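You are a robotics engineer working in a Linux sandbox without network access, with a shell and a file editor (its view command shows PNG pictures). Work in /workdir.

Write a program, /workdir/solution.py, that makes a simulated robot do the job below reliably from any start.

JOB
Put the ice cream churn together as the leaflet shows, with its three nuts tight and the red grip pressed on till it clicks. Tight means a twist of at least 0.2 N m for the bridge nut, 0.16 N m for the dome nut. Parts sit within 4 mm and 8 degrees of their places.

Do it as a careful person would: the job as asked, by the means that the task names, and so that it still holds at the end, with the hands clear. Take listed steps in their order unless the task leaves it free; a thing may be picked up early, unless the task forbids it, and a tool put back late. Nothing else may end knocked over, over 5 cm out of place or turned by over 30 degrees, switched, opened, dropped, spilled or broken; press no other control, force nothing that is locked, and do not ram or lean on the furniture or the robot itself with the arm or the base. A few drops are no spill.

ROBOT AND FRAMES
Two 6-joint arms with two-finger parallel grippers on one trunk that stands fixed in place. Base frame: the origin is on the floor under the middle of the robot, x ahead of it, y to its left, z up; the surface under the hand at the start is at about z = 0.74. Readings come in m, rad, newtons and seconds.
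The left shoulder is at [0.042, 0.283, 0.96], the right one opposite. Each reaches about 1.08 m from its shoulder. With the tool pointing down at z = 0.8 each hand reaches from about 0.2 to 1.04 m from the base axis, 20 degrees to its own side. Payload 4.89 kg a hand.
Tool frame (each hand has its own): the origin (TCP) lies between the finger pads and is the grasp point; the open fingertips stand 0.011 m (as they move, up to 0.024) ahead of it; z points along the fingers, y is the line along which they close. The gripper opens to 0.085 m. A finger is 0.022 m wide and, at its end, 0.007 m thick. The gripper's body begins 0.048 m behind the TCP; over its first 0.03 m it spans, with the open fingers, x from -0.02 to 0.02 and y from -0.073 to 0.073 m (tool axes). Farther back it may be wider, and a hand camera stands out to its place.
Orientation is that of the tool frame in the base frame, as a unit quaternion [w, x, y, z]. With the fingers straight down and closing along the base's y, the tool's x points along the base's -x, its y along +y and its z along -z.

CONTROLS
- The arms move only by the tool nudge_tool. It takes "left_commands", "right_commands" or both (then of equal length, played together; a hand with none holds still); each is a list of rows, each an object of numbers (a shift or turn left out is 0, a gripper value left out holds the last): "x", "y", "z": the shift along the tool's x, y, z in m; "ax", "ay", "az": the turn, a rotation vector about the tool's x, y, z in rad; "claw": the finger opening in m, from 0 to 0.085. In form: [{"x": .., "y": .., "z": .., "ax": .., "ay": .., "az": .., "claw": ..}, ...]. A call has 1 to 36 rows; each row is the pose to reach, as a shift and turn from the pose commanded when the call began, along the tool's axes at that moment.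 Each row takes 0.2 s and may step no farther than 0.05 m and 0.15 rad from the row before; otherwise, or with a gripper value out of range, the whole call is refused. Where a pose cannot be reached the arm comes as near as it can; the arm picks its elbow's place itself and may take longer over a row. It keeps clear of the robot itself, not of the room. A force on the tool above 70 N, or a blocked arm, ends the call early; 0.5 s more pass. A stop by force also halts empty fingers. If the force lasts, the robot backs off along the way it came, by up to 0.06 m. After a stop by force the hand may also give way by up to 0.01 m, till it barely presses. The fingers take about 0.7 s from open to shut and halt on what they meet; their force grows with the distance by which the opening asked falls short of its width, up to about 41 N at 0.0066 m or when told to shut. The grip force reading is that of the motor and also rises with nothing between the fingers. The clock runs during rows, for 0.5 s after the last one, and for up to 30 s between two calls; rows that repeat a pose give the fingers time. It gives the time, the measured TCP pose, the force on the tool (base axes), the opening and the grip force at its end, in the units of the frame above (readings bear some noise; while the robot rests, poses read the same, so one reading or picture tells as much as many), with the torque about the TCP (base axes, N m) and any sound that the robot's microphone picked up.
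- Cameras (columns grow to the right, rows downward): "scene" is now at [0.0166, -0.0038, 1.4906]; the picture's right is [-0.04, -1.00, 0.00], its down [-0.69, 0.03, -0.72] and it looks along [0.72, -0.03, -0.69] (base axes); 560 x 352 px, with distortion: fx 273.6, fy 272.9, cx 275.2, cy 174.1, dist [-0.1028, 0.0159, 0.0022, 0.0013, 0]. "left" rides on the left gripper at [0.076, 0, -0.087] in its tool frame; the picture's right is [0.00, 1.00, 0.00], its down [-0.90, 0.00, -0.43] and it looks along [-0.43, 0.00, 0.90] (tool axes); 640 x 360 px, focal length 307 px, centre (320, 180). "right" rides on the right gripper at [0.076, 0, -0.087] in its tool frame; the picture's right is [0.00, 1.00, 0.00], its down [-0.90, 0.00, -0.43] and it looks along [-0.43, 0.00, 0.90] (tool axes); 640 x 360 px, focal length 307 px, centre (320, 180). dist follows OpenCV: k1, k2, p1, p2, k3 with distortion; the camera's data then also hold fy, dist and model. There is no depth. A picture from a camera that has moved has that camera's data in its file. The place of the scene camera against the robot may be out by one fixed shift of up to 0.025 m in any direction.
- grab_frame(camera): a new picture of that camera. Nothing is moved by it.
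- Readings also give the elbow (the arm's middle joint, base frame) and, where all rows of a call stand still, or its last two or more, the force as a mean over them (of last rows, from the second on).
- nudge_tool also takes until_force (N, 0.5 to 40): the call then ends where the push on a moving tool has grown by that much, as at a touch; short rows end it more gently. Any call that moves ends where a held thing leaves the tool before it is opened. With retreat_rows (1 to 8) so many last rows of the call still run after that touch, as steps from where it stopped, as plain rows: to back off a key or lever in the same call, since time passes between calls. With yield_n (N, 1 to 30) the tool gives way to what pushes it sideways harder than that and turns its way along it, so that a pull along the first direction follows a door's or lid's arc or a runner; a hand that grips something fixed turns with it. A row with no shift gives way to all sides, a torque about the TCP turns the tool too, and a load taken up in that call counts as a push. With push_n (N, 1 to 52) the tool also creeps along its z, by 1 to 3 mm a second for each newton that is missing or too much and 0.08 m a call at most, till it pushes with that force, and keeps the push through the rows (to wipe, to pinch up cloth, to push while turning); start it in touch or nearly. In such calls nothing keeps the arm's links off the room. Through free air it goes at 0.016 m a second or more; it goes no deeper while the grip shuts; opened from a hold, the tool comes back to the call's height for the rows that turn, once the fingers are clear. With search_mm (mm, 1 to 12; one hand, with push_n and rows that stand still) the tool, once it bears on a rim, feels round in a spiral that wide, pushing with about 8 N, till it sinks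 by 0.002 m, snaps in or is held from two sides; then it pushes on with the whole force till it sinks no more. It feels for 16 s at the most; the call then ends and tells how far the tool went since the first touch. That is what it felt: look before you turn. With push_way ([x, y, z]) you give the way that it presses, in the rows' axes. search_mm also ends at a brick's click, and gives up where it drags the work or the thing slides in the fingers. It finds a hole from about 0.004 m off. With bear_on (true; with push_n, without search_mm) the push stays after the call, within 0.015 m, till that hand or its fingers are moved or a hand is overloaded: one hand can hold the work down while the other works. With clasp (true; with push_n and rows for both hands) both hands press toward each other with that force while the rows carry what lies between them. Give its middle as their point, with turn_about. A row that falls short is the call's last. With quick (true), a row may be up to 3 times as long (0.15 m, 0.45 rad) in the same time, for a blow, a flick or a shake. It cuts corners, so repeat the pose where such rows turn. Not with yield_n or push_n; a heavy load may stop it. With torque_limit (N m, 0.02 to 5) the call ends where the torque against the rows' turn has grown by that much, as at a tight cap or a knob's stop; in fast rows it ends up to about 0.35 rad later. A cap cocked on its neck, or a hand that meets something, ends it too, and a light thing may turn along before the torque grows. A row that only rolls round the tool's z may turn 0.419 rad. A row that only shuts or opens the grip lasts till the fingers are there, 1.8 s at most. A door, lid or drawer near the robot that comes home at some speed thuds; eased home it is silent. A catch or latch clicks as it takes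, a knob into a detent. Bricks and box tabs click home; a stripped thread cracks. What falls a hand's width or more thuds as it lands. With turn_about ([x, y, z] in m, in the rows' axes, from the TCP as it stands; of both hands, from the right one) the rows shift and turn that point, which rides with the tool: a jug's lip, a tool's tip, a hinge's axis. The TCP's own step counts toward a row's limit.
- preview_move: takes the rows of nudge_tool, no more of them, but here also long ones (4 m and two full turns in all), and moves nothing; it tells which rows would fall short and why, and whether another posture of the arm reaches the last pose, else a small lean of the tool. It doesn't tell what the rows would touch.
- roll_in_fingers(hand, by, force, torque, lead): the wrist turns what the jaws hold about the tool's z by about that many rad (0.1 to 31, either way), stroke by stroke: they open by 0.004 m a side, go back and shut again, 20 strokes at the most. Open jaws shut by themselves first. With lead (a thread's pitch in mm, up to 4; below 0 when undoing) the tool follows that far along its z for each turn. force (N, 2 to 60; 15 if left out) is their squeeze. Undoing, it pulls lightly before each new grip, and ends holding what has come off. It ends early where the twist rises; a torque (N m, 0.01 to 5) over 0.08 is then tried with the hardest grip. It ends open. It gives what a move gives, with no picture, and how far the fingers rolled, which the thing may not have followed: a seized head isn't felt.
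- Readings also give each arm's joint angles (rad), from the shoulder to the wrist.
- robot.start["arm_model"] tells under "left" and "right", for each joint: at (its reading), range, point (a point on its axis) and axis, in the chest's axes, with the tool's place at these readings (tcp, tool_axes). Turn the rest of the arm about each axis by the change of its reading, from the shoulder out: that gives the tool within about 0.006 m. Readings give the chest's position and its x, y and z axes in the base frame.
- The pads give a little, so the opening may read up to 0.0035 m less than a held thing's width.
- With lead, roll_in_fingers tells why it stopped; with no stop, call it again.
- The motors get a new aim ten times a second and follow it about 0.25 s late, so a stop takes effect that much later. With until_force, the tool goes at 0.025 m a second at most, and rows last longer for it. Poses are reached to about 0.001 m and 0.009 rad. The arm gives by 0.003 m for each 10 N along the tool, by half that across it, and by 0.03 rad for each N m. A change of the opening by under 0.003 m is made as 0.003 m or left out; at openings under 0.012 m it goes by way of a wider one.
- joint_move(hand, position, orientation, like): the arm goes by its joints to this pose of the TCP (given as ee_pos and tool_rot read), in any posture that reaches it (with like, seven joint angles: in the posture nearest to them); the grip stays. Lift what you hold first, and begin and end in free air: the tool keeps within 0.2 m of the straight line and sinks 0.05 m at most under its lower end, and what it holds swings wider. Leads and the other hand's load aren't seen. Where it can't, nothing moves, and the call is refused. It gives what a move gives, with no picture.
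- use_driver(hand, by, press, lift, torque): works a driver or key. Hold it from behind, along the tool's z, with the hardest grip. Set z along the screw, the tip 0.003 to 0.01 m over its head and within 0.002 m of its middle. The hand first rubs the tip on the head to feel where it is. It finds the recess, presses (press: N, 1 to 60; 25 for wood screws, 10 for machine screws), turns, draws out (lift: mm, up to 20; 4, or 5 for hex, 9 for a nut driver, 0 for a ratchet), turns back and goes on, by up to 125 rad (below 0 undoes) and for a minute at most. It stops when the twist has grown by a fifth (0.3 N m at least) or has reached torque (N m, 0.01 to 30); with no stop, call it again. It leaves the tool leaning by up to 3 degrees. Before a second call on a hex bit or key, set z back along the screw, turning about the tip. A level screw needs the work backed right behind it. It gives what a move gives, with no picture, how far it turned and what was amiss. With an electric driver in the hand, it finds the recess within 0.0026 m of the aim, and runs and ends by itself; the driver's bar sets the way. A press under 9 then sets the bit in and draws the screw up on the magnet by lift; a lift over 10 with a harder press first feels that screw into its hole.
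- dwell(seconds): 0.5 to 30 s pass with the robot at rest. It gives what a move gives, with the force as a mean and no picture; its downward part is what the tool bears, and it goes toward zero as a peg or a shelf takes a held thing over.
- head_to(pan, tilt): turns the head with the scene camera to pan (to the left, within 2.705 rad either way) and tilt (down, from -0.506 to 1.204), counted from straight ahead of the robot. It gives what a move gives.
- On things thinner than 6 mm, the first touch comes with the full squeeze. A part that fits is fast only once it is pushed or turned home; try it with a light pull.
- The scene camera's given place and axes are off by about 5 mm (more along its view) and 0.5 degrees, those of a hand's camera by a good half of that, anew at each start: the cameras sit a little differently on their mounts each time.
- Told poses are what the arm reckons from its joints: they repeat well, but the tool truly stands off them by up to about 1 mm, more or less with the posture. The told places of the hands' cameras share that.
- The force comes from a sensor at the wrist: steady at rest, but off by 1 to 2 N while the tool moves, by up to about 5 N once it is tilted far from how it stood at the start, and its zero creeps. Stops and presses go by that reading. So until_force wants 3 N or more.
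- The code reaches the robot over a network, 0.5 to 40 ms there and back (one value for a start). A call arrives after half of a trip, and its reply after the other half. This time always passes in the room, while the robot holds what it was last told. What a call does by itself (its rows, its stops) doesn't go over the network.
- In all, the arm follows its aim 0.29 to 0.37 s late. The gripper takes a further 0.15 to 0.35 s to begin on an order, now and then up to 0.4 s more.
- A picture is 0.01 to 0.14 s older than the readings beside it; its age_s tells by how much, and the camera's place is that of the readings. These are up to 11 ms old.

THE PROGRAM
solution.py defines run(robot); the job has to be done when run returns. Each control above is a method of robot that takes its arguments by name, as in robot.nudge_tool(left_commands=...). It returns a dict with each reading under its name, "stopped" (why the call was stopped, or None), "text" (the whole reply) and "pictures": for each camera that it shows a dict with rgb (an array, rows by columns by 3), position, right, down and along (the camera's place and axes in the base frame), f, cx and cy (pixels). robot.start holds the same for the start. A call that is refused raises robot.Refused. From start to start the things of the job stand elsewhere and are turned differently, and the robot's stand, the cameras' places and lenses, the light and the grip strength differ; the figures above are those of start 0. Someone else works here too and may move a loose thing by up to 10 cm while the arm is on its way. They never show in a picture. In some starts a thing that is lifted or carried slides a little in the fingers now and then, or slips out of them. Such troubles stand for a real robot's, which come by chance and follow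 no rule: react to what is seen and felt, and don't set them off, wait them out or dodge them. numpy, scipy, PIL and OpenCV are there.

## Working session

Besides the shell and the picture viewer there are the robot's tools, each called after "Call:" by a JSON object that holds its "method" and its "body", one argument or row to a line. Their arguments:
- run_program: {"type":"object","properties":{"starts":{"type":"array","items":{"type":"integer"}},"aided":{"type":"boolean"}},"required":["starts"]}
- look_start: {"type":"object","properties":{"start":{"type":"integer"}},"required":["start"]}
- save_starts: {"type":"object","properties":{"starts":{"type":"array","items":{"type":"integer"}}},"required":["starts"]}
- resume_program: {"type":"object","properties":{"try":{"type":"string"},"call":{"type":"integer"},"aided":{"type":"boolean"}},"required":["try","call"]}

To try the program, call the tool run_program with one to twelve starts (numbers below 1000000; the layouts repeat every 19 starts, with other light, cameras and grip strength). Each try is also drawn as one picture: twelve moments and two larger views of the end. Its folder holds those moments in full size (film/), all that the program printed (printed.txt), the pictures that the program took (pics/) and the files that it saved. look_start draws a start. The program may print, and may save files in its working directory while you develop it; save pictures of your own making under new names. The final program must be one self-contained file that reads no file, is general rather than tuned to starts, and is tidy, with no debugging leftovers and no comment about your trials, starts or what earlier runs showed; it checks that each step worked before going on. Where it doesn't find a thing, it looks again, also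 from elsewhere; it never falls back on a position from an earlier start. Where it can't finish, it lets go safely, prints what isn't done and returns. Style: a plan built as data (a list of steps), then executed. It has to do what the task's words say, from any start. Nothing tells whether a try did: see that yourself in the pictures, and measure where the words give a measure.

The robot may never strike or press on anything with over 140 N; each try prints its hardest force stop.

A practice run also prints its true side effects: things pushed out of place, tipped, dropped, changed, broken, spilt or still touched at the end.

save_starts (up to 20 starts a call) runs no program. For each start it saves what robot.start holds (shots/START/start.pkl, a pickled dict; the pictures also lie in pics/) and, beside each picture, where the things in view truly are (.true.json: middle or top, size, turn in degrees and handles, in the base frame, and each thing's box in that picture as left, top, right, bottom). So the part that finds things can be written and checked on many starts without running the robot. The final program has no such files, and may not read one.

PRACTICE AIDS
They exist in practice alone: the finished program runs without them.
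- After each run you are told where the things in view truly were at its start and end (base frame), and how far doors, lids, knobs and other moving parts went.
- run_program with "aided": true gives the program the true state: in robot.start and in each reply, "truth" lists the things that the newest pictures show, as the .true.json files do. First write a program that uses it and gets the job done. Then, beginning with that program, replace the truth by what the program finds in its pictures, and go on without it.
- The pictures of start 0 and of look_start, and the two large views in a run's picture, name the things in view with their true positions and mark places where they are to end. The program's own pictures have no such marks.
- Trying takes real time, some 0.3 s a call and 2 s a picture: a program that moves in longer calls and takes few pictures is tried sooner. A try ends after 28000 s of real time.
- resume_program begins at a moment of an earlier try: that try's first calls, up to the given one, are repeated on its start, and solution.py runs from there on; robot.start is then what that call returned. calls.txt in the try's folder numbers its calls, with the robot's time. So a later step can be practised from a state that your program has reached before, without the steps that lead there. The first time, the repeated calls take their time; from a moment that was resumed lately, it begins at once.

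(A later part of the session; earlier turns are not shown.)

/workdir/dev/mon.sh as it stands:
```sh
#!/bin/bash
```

```bash
cd /workdir; cat src/90_plan*; cat dev/rec.py dev/harness.py; cat dev/dry.py
```

```text
# ----------------------------------------------------------------------------- the plan


def up(height, x=0.0):
    return shift(x * MM, 0, height * MM)


POCKETS = tuple(pocket_place(k, TUB_FLOOR) for k in range(4))
STUDS = (up(149.8, POST_SPAN), up(149.8, -POST_SPAN))
ACROSS = (up(157) @ turn(Z, np.pi / 2), up(157) @ turn(Z, -np.pi / 2))
PLAN = [
    FindThings("find the parts"),
    DrawTub("draw the tub within reach"),
    Fit("put the can into the tub", "can", "tub", (up(TUB_FLOOR),), (73, 6)),
    *[Fit(f"put freezer pack {k} into a pocket", "pack", "tub", POCKETS, (100, 71, 26), keyed=22) for k in (1, 2, 3, 4)],
    Fit("put the dasher into the can", "dasher", "can", (up(4),), (96, 81, 9)),
    Fit("put the rim ring on the can", "ring", "can", (up(91),), (90, 9)),
    Fit("put the lid on the ring", "lid", "ring", (up(9),), (81, 71, 61, 3), over_shaft=True),
    Fit("put the bridge on the studs", "bridge", "tub", (up(POST_TOP),), (55, 35, 21), keyed=POST_SPAN),
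    Fit("put a bridge nut on its stud", "nut", "tub", STUDS, (10.5,), rest=5.5, give=1.5, threaded=True),
    Tighten("tighten that bridge nut", "nut", twist=0.3, height=7.5),
    Fit("put the other bridge nut on its stud", "nut", "tub", STUDS, (10.5,), rest=5.5, give=1.5, threaded=True),
    Tighten("tighten the other bridge nut", "nut", twist=0.3, height=7.5),
    Fit("put the bush into the bridge", "bush", "bridge", (up(1.8),), (53, 44, 33, 8), over_shaft=True),
    Fit("put the spacer on the shaft", "spacer", "dasher", (up(143.8),), (33, 24, 13)),
    Fit("put the crank on the shaft's square", "crank", "dasher", ACROSS, (20, 10), keyed=5),
    Fit("put the dome nut on the shaft", "dome", "dasher", (up(168.6),), (9,), rest=6.6, give=1, threaded=True),
    Tighten("tighten the dome nut", "dome", twist=0.24, height=2, on_shaft=True),
    SwingAcross("swing the crank across the bridge"),
    Fit("put the red grip on the crank's pin", "grip", "crank", (up(11.6, -CRANK_THROW),), (21.5,), rest=3, give=8),
    Press("press the red grip on till it clicks", "grip", forces=(18, 30, 42, 52)),
]
TRIES = 7


def set_up(robot):
    world = World()
    hands = [Hand(robot, side, world) for side in SIDE]
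    hands[0].other, hands[1].other = hands[::-1]
    return Eyes(robot, world, hands)


def attempt(robot, action, *arguments):
    """Do something. Returns the trouble that there was, or None."""
    try:
        action(*arguments)
    except (Trouble, robot.Refused) as trouble:
        print(f"Trouble: {trouble}")
        log("TROUBLE", trouble)
        return trouble
    return None


def carry_out(robot, eyes, steps):
    """Work through the steps, trying each again after trouble. Returns those that are left undone."""
    at, failures = 0, [0] * len(steps)
    while at < len(steps) and failures[at] < TRIES:
        log("STEP", steps[at])
        trouble = attempt(robot, steps[at].do, eyes)
        if trouble is None:
            at += 1
            continue
        failures[at] += 1
        at -= isinstance(trouble, Setback)
        if all(attempt(robot, recover, eyes.hands) for _ in range(3)):
            break
    return steps[at:]


def run(robot):
    eyes = set_up(robot)
    undone = carry_out(robot, eyes, PLAN)
    for hand in eyes.hands:
        attempt(robot, hand.park)
    if undone:
        print("Not done: " + "; ".join(step.name for step in undone) + ".")
    else:
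        print("The churn is put together.")
import pickle, time
class Rec:
    """dev wrapper: records pictures"""
    def __init__(s,robot):
        s.r=robot; s.start=robot.start; s.Refused=robot.Refused; s.shots=[]; s.last=robot.start; s.tag=''; s.truth={}; s.n=0; s.note=None; s.times={}
        s.see(robot.start)
    def see(s,r):
        s.now=r.get('truth') or []
        for t in s.now:
            if t['name'] not in('freezer pack','bridge nut'): s.truth[t['name']]=t
    def __getattr__(s,name):
        f=getattr(s.r,name)
        def call(**kw):
            t=time.time(); r=f(**kw); c=s.times.setdefault(name,[0,0]); c[0]+=1; c[1]+=time.time()-t; s.n+=(name!='preview_move')
            if name=='grab_frame':
                p=dict(r['pictures'][kw['camera']]); s.see(r)
                p.update(hand=kw['camera'],tag=s.tag,truth=r.get('truth'),call=s.n,note=s.note,state={k:v for k,v in s.last.items() if k not in('pictures','truth','text')})
                pickle.dump(p,open('shots.seq','ab'))
            elif name!='preview_move':
                s.last=r
                odd=[l for l in r['text'].split('\n') if l.strip() and not l.startswith(('left_','right_','chest','head','t:','fingers rolled','strokes','stopped')) and 'changed by as much as was asked' not in l and 'joints allow' not in l]
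                if odd: log('TEXT',name,' | '.join(odd)[:400],list(extras(r)))
            return r
        return call
NAMES={'churn tub':'tub','cream can':'can','freezer pack':'pack','churn dasher':'dasher','rim ring':'ring','churn lid':'lid','churn bridge':'bridge','brass bush':'bush','short spacer':'spacer','churn crank':'crank','bridge nut':'nut','dome nut':'dome','crank grip':'grip'}
def read_shots(run):
    import os
    d=run if '/' in run else '/workdir/runs/'+run
    if os.path.exists(d+'/shots.pkl'): return pickle.load(open(d+'/shots.pkl','rb'))
    out=[]
    with open(d+'/shots.seq','rb') as f:
        while f.peek(1): out.append(pickle.load(f))
    return out
import os, traceback
np.set_printoptions(precision=4,suppress=True,linewidth=200)
REC=WORK=None; T0=time.time()
def extras(r): return {k:v for k,v in r.items() if not k.startswith(('left','right','chest','head','stopped in')) and k not in('pictures','truth','text') and v is not None}
def log(*a):
    if a[0]=='STEP':
        i=[s is a[1] for s in PLAN].index(True)
        if not os.path.exists('state%d.pkl'%i): dump(WORK,'state%d.pkl'%i,i)
        REC.tag='%d %s'%(i,getattr(a[1],'kind','')); a=('== %d %s real %.0f sim %.0f'%(i,a[1].name,time.time()-T0,REC.last['t']),)
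    a=[np.round(x,1 if np.abs(x).max()>2 or len(x)==6 else 4) if isinstance(x,np.ndarray) else x.replace('the force on the tool changed by as much as was asked; the commanded pose now lies on the row\'s line, as far along as the tool got','F').replace(' hand)',')').replace('stopped in ','') if isinstance(x,str) else x for x in a]
    with open('log.txt','a') as f: print('[%d]'%(REC.n if REC else 0),*a,file=f)
    if a[0]=='TROUBLE' and not any(h.load for h in WORK.hands): dump(WORK,'trouble%d.pkl'%REC.n,int(REC.tag.split()[0]))
def dump(w,name,index):
    pickle.dump(dict(index=index,call=REC.n,table=w.world.table,things=[dict(t.__dict__) for t in w.world.things if t.kind!='unseen'],mounts=[h.mount for h in w.hands],replies=[{k:v for k,v in h.reply.items() if k not in('pictures','truth')} for h in w.hands],aims=[h.aim for h in w.hands]),open(name,'wb'))
def restore(w,f):
    d=pickle.load(open(f,'rb')); w.world.table=d['table']; REC.n=d['call']
    for s in d['things']:
        t=Thing(s['kind'],s['T']); t.__dict__.update(s); w.world.things.append(t)
    for h,m,a in zip(w.hands,d['mounts'],d['aims']): h.mount=m; h.aim=a
    return d['index']
def run(robot):
    global REC,WORK
    REC=robot=Rec(robot); i0=0
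    if RESUME: robot.start=dict(robot.start,pictures=pickle.load(open(os.path.dirname(RESUME)+'/start.pkl','rb'))['pictures'])
    pickle.dump(robot.start,open('start.pkl','wb'))
    w=WORK=set_up(robot)
    if RESUME: i0=restore(w,RESUME)
    try:
        undone=carry_out(robot,w,PLAN[i0:STOP])
        if not any(h.load for h in w.hands): dump(w,'end.pkl',len(PLAN[:STOP])-len(undone))
        if not STOP:
            for h in w.hands: attempt(robot,h.park)
        print('FAILED at '+undone[0].name if undone else 'done',round(time.time()-T0))
    except Exception: log(traceback.format_exc()); print(robot.tag,traceback.format_exc()[-200:])
    finally: log({k:(v[0],round(v[1])) for k,v in robot.times.items()},'cpu',round(time.process_time()))
# planning-only dry run: python3 dev/dry.py [drop=RATE] RUN...
exec(open('/workdir/dev/sv.py').read().replace("__name__=='__main__'","False"))
import random, traceback
VERB='v' in sys.argv; RATE=float(([a[5:] for a in sys.argv if a.startswith('drop=')] or [0])[0]); SEED=int(([a[5:] for a in sys.argv if a.startswith('seed=')] or [0])[0])
class Refused(Exception): pass
class Mock:
    def __init__(s,P):
        s.Refused=Refused; s.start=P; s.T={h:read_pose(P,h) for h in SIDE}; s.w={h:.085 for h in SIDE}; s.block={h:0 for h in SIDE}
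        s.calls=s.rows=s.pics=0; s.floor=None; s.drop=None; s.worst=1
    def reply(s,**kw):
        r={'stopped':None,'text':'','t':0,**kw}
        for h in SIDE:
            q=Rotation.from_matrix(s.T[h][:3,:3]).as_quat(); j=joints_for(h,s.T[h])
            r.update({h+'_ee_pos':s.T[h][:3,3].tolist(),h+'_tool_rot':[q[3],*q[:3]],h+'_grip_width':s.w[h],h+'_force':[0,0,0],h+'_joint angles':np.insert(j,2,0).tolist()})
        return r
    def nudge_tool(s,left_commands=None,right_commands=None,**kw):
        s.calls+=1
        for h,rows in (('left',left_commands),('right',right_commands)):
            if not rows: continue
            assert 1<=len(rows)<=36
            T0=prev=s.T[h]; hand=s.hands[h]
            for r in rows:
                T=T0@pose([r.get(k,0) for k in 'xyz'],turn([r.get(k,0) for k in('ax','ay','az')])[:3,:3])
                d,a=apart(prev,T); assert d<=0.05 and a<=0.15,(d,a)
                if not reachable(h,T): NOTES.append('unreachable row %s step %s'%(h,s.step)); T=prev
                s.T[h]=prev=T; s.rows+=1
                if 'claw' in r: s.w[h]=max(r['claw'],s.block[h])
                if s.floor and 'until_force' in kw and s.floor(T): return s.reply(stopped='force')
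            if hand.load and hand.load.kind!='tub' and not s.floor and random.random()<RATE and gap_from_above(hand.load.skin,hand.world.all('tub')[0].skin)>.03:
                th=hand.load; s.w[h]=s.block[h]=0
                for _ in range(200):
                    way=random.randrange(th.kind=='dasher',len(RESTS[th.kind])); R=random.choice(rest_poses(th.kind,way))
                    if abs(wrap(lean(R),np.pi/2))>.1 and th.kind in('can','crank'): continue
                    p=carry(s.T[h]@hand.hold,th.shape.centre)+np.random.normal(size=3)*.04; o=hand.world.solids([th])
                    T=shift(*p[:2],TABLE)@R; T=lifted(T,min(tops_at(carry(T,th.shape.skin),o).max(),BOARD)-TABLE)
                    if hand.world.room(np.c_[carry(T,th.shape.skin),np.zeros(len(th.shape.skin))][None],[th])[0]>-.0005 and carry(inverse(hand.world.table),p)[0]>.05: break
                th.true=T; NOTES.append('DROP %s lean %d'%(th.kind,np.degrees(lean(T))))
        return s.reply(heard='snap' if 'push_n' in kw else '')
    def roll_in_fingers(s,**kw): return s.reply(stopped='torque asked')
class Dummy:
    def __init__(s,hand): s.hand=hand; s.tool=hand.tool; s.camera=s.tool@hand.mount; M.pics+=1
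Hand.snap=lambda s: Dummy(s)
def fit(shape,T,*a,**k): return T,[]
def agreement(*a): return .7
def check_hold(*a,**k): pass
def calibrate(*a): pass
def search(s,thing,*a):
    T=thing.__dict__.pop('true',thing.T)
    if thing.shape.radius<.025:
        sk=carry(T,thing.shape.skin); T=lifted(T,max(0,(tops_at(sk,s.world.solids([t for t in s.world.things if t.kind!='board']))-sk[:,2]).max()))
    thing.T=T; return [(.7,squared_up(thing.kind,T))]
Eyes.search=search; Eyes.follow=Eyes.tell_from_twin=lambda *a: None
_grip,_let_go,_lower,_set_down,_fork,_press=grip,let_go,Fit.lower,set_down,pin_forked,Press.do
def grip(th,move,shots): M.block[move.hand.side]=move.grasp.width; _grip(th,move,shots)
def let_go(hand,o): M.block[hand.side]=0; _let_go(hand,o)
def lower(s,hand,goal,mouth,holes):
    def floor(T):
        P=T@hand.hold; return P[2,3]-goal[2,3]<(s.catches[0] if s.threaded and np.hypot(*(P[:2,3]-goal[:2,3]))>.003 else s.rest)*MM
    M.floor=floor
    try: return _lower(s,hand,goal,mouth,holes)
    finally: M.floor=None
def set_down(hand,goal):
    _set_down(hand,goal); [t for t in hand.world.things if apart(t.T,goal)[0]<.006][0].T=goal
def pin_forked(hand,tool): M.block[hand.side]=.0064; return _fork(hand,tool)
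def press(s,eyes):
    z=eyes.world.all('grip')[0].T[2,3]+.0396+tip_ahead(0); M.floor=lambda T:T[2,3]<z
    try: _press(s,eyes)
    finally: M.floor=None
Fit.lower=lower; Press.do=press
def log(*a):
    if a[0]=='STEP': M.step=[s is a[1] for s in PLAN].index(True); t=time.time(); (t-M.t>25) and NOTES.append('%ds before %d'%(t-M.t,M.step)); M.t=t
    if a[0] in('aside','TROUBLE','steady','towed') or a[0]=='move' and max(a[3])>40: NOTES.append('%d:%s'%(M.step,' '.join(str(np.round(x,2) if isinstance(x,(np.ndarray,float)) else x) for x in a)))
    if VERB: sys.stdout.write(' '.join(map(str,a))[:150]+'\n')
def print(*a): pass
for run in [a for a in sys.argv[1:] if 'start' in a] or RUNS:
    random.seed(SEED); np.random.seed(SEED); NOTES=[]; t0=time.time(); w,S,tr=cached(run); M=Mock(w.robot.start); M.t=t0; w.robot=M; M.hands={h.side:h for h in w.hands}
    for h in w.hands: h.robot=M
    for t in w.world.things: t.margin={'board':0,'leaflet':.01,'racks':MM,'holders':MM}.get(t.kind,3*MM)
    try:
        undone=carry_out(M,w,PLAN[1:]); [h.park() for h in w.hands]
    except Exception: NOTES.append(traceback.format_exc()[-700:]); undone=PLAN
    sys.stdout.write('%s %s %ds calls %d rows %d pics %d | %s\n'%(run,'FAILED '+undone[0].name if undone else 'ok',time.time()-t0,M.calls,M.rows,M.pics,'; '.join(NOTES))); sys.stdout.flush()
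```

```bash
cd /workdir; cat dev/head.py; cat dev/sub.py; ls /tmp/*.pkl /tmp/*.py 2>/dev/null | head -50; ls runs | tr '\n' ' '; cat /tmp/u.py; nproc; free -m
```

```text
import contextlib
import copy
import functools
import itertools
from dataclasses import dataclass

import cv2
import numpy as np
from scipy.spatial import cKDTree
from scipy.spatial.distance import cdist
from scipy.spatial.transform import Rotation

def sub(p,a,b,n=1):
    p='/workdir/'+p; s=open(p).read(); assert a in s,(p,a); open(p,'w').write(s.replace(a,b) if n==0 else s.replace(a,b,n))
/tmp/_all.py
/tmp/a.py
/tmp/b.py
/tmp/cfg.py
/tmp/e.py
/tmp/hd.pkl
/tmp/k.py
/tmp/o1.pkl
/tmp/o2.pkl
/tmp/shots.pkl
/tmp/start.pkl
/tmp/sv_008_start19.pkl
/tmp/sv_008_start20.pkl
/tmp/sv_008_start21.pkl
/tmp/sv_008_start22.pkl
/tmp/sv_008_start23.pkl
/tmp/sv_008_start24.pkl
/tmp/sv_008_start25.pkl
/tmp/sv_008_start26.pkl
/tmp/sv_008_start27.pkl
/tmp/sv_008_start28.pkl
/tmp/sv_014_start29.pkl
/tmp/sv_014_start30.pkl
/tmp/sv_014_start31.pkl
/tmp/sv_014_start32.pkl
/tmp/sv_014_start33.pkl
/tmp/t.py
/tmp/tk19.pkl
/tmp/tk20.pkl
/tmp/tk21.pkl
/tmp/tk22.pkl
/tmp/tk23.pkl
/tmp/tk24.pkl
/tmp/tk25.pkl
/tmp/tk26.pkl
/tmp/tk27.pkl
/tmp/tk28.pkl
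/tmp/u.py
/tmp/w19.pkl
/tmp/w20.pkl
/tmp/w21.pkl
/tmp/w22.pkl
/tmp/w23.pkl
/tmp/w24.pkl
/tmp/w25.pkl
/tmp/w26.pkl
/tmp/w27.pkl
/tmp/w28.pkl
002_start10 003_start10 004_start10 005_start15 006_start12 006_start15 007_start0 008_start19 008_start20 008_start21 008_start22 008_start23 008_start24 008_start25 008_start26 008_start27 008_start28 009_start0 010_start0 011_start0 011_start22 011_start26 012_start0 013_start26 014_start29 014_start30 014_start31 014_start32 014_start33 014_start38 015_start38 016_start34 016_start35 016_start36 016_start37 016_start40 016_start42 016_start47 016_start48 016_start50 016_start51 import pickle,numpy as np
O=pickle.load(open('/tmp/o1.pkl','rb'))+pickle.load(open('/tmp/o2.pkl','rb'))
def show(name,rule):
    print(name)
    for k in ('pack','dasher','bridge','can','dome','bush','spacer','nut','ring','lid'):
        row=[]
        for slip in (0,1,2):
            a=np.array([rule(o['res'])[2:] for o in O if o['kind']==k and o['slip']==slip]); row.append('%.1f/%4.1f z%.1f t%.1f/%4.1f'%(np.mean(a[:,0]),a[:,0].max(),np.sqrt((a[:,1]**2).mean()),np.mean(a[:,2]),a[:,2].max()))
        print('  %-7s'%k,' | '.join(row))
best=lambda r: max(r,key=lambda x:x[0])
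if __name__=='__main__':
  for n in ('t1','t2','t3'): show(n,lambda r:r[n][0])
  show('mid',lambda r:best(r['mid']))
2
               total        used        free      shared  buff/cache   available
Mem:            3984         353        3387          13         474        3631
Swap:              0           0           0
```

```bash
cd /workdir; cat dev/hd.py; cat dev/sv.py; cat dev/lg.sh; cat dev/mon.sh
```

```text
exec(open('/workdir/dev/dv.py').read()); exec(open('/workdir/dev/offline.py').read())
import re
INV={v:k for k,v in NAMES.items()}
def build():
    out=[]
    for run in sorted(glob.glob('runs/01[46]_*')):
        name=os.path.basename(run)
        if not os.path.exists(run+'/state3.pkl'): continue
        S=read_shots(name); mounts=pickle.load(open(run+'/state3.pkl','rb'))['mounts']; cnt={}
        for l in open(run+'/log.txt'):
            m=re.match(r'\[(\d+)\] == (\d+)',l)
            if m: step=int(m[2])
            m=re.match(r'\[(\d+)\] hold (\w+) ',l)
            if not m or step<2: continue
            p=[p for p in S if p['call']<=int(m[1])][-1]; kind=m[2]
            t=[t for t in p['truth'] if t['name']==INV[kind]]
            if not t: continue
            t=min(t,key=lambda t:np.linalg.norm(np.subtract(t['centre'],p['state'][p['hand']+'_ee_pos'])))
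            if min(t['tilt'],180-t['tilt'])>1 or (t['tilt']>90 and kind not in REVERSIBLE): continue
            cnt[step]=cnt.get(step,0)+1
            if cnt[step]>2 or not os.path.exists(run+'/state%d.pkl'%step): continue
            st=pickle.load(open(run+'/state%d.pkl'%step,'rb'))
            out.append(dict(run=name,call=int(m[1]),kind=kind,t=t,pic={k:v for k,v in p.items() if k!='truth'},mount=mounts[p['hand']=='right'],things=[(s['kind'],s['T']) for s in st['things'] if s['fitted'] or s['kind']=='tub']))
    pickle.dump(out,open('/tmp/hd.pkl','wb')); return out
D=pickle.load(open('/tmp/hd.pkl','rb')) if os.path.exists('/tmp/hd.pkl') else build()
class H:
    def __init__(s,d):
        p=d['pic']; s.side=p['hand']; s.mount=d['mount']; s.shot=Shot(p,s,p['state'][s.side+'_grip_width']); s.tool=s.shot.tool; s.random=np.random.default_rng(0)
        s.world=World(); s.world.things=[Thing(k,T) for k,T in d['things']]; sh=SHAPES[d['kind']]
        yaw=np.radians(d['t']['yaw']); 
        def at(a): R=turn(Z,a); return pose(np.array(d['t']['centre'])-R[:3,:3]@sh.centre,R[:3,:3])
        s.true=at(yaw); s.load=Thing(d['kind'],s.true); s.truehold=inverse(s.tool)@s.true
def trial(d,slip,fn,gain=0.):
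    h=H(d); rnd=np.random.default_rng(d['call']); pads=np.array([0,0,.015]); down=h.tool[:3,:3].T@-Z
    e=rnd.normal(size=6)*(.7*MM,.3*MM,.8*MM,.01,.012,.01)
    if slip==1: e[:3]-=down*(1,0,1)*rnd.uniform(3,6)*MM
    if slip==2: e[4]+=rnd.choice((-1,1))*rnd.uniform(.08,.2)
    h.hold=nudged(pose(pads),e)@pose(-pads)@h.truehold
    fn(h,[h.shot,h.shot],gain); T=h.tool@h.hold
    return np.hypot(*(T[:2,3]-h.true[:2,3]))*1e3,(carry(T,h.load.shape.centre)-d['t']['centre'])[2]*1e3,np.degrees(lean(T))
def report(fn,kinds=None,slips=(0,1,2),n=14):
    for k in kinds or GRASPS:
        ds=[d for d in D if d['kind']==k]; ds=ds[::max(1,len(ds)//n)]; row=[]
        for slip in slips:
            a=np.array([trial(d,slip,fn) for d in ds]); q=lambda v:'%.1f/%.1f'%(np.median(v),np.max(v))
            row.append('xy %s z %+.1f±%.1f tilt %s'%(q(a[:,0]),a[:,1].mean(),a[:,1].std(),q(a[:,2])))
        print('%-7s%2d | '%(k,len(ds))+' | '.join(row),flush=True)
if __name__=='__main__' and sys.argv[0].endswith('hd.py'): report(check_hold,sys.argv[1:])
exec(open('/workdir/dev/ev.py').read())
RUNS=['008_start%d'%i for i in range(19,29)]+['014_start%d'%i for i in (29,30,31,32,33)]
def survey_of(run):
    P=pickle.load(open(f'/workdir/runs/{run}/start.pkl','rb'))
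    class R: start=P
    w=set_up(R); H={h.side:h for h in w.hands}
    S=[Shot(p,H[p['hand']],p['state'][p['hand']+'_grip_width']) for p in read_shots(run) if run.startswith('008') or p['tag'].split()[0]=='0']
    return w,S[:9],Shot(P['pictures']['scene'])
def cached(run):
    w,S,sc=survey_of(run); d=pickle.load(open(f'/tmp/sv_{run}.pkl','rb')); w.world.table=d['table']
    w.world.things=[Thing(k,T) for k,T in d['things']]
    for h,m in zip(w.hands,d['mounts']): h.mount=m
    return w,S,d['truth']
if __name__=='__main__' and sys.argv[1:2]==['go']:
  for run in sys.argv[2:] or RUNS:
    t=time.time(); w,S,sc=survey_of(run); L=[]
    log=lambda *a: L.append('%s %.2f'%a[1:3])
    miss=w.take_stock(S,sc); tr=first_truth(run)
    print(run,round(time.time()-t),'missing',miss,errors(w.world.things,tr),len(tr),' '.join(L[-9:]),flush=True)
    pickle.dump(dict(table=w.world.table,things=[(t.kind,t.T) for t in w.world.things],mounts=[h.mount for h in w.hands],truth=tr),open(f'/tmp/sv_{run}.pkl','wb'))
#!/bin/bash
# lg.sh run from to : log between step indices
awk -v a="$2" -v b="${3:-$2}" '/\] == /{on=($3>=a && $3<=b)} on' /workdir/runs/$1/log.txt | sed -e 's/  */ /g' -e 's/\[ /[/g' | cut -c1-${W:-170}
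#!/bin/bash
```

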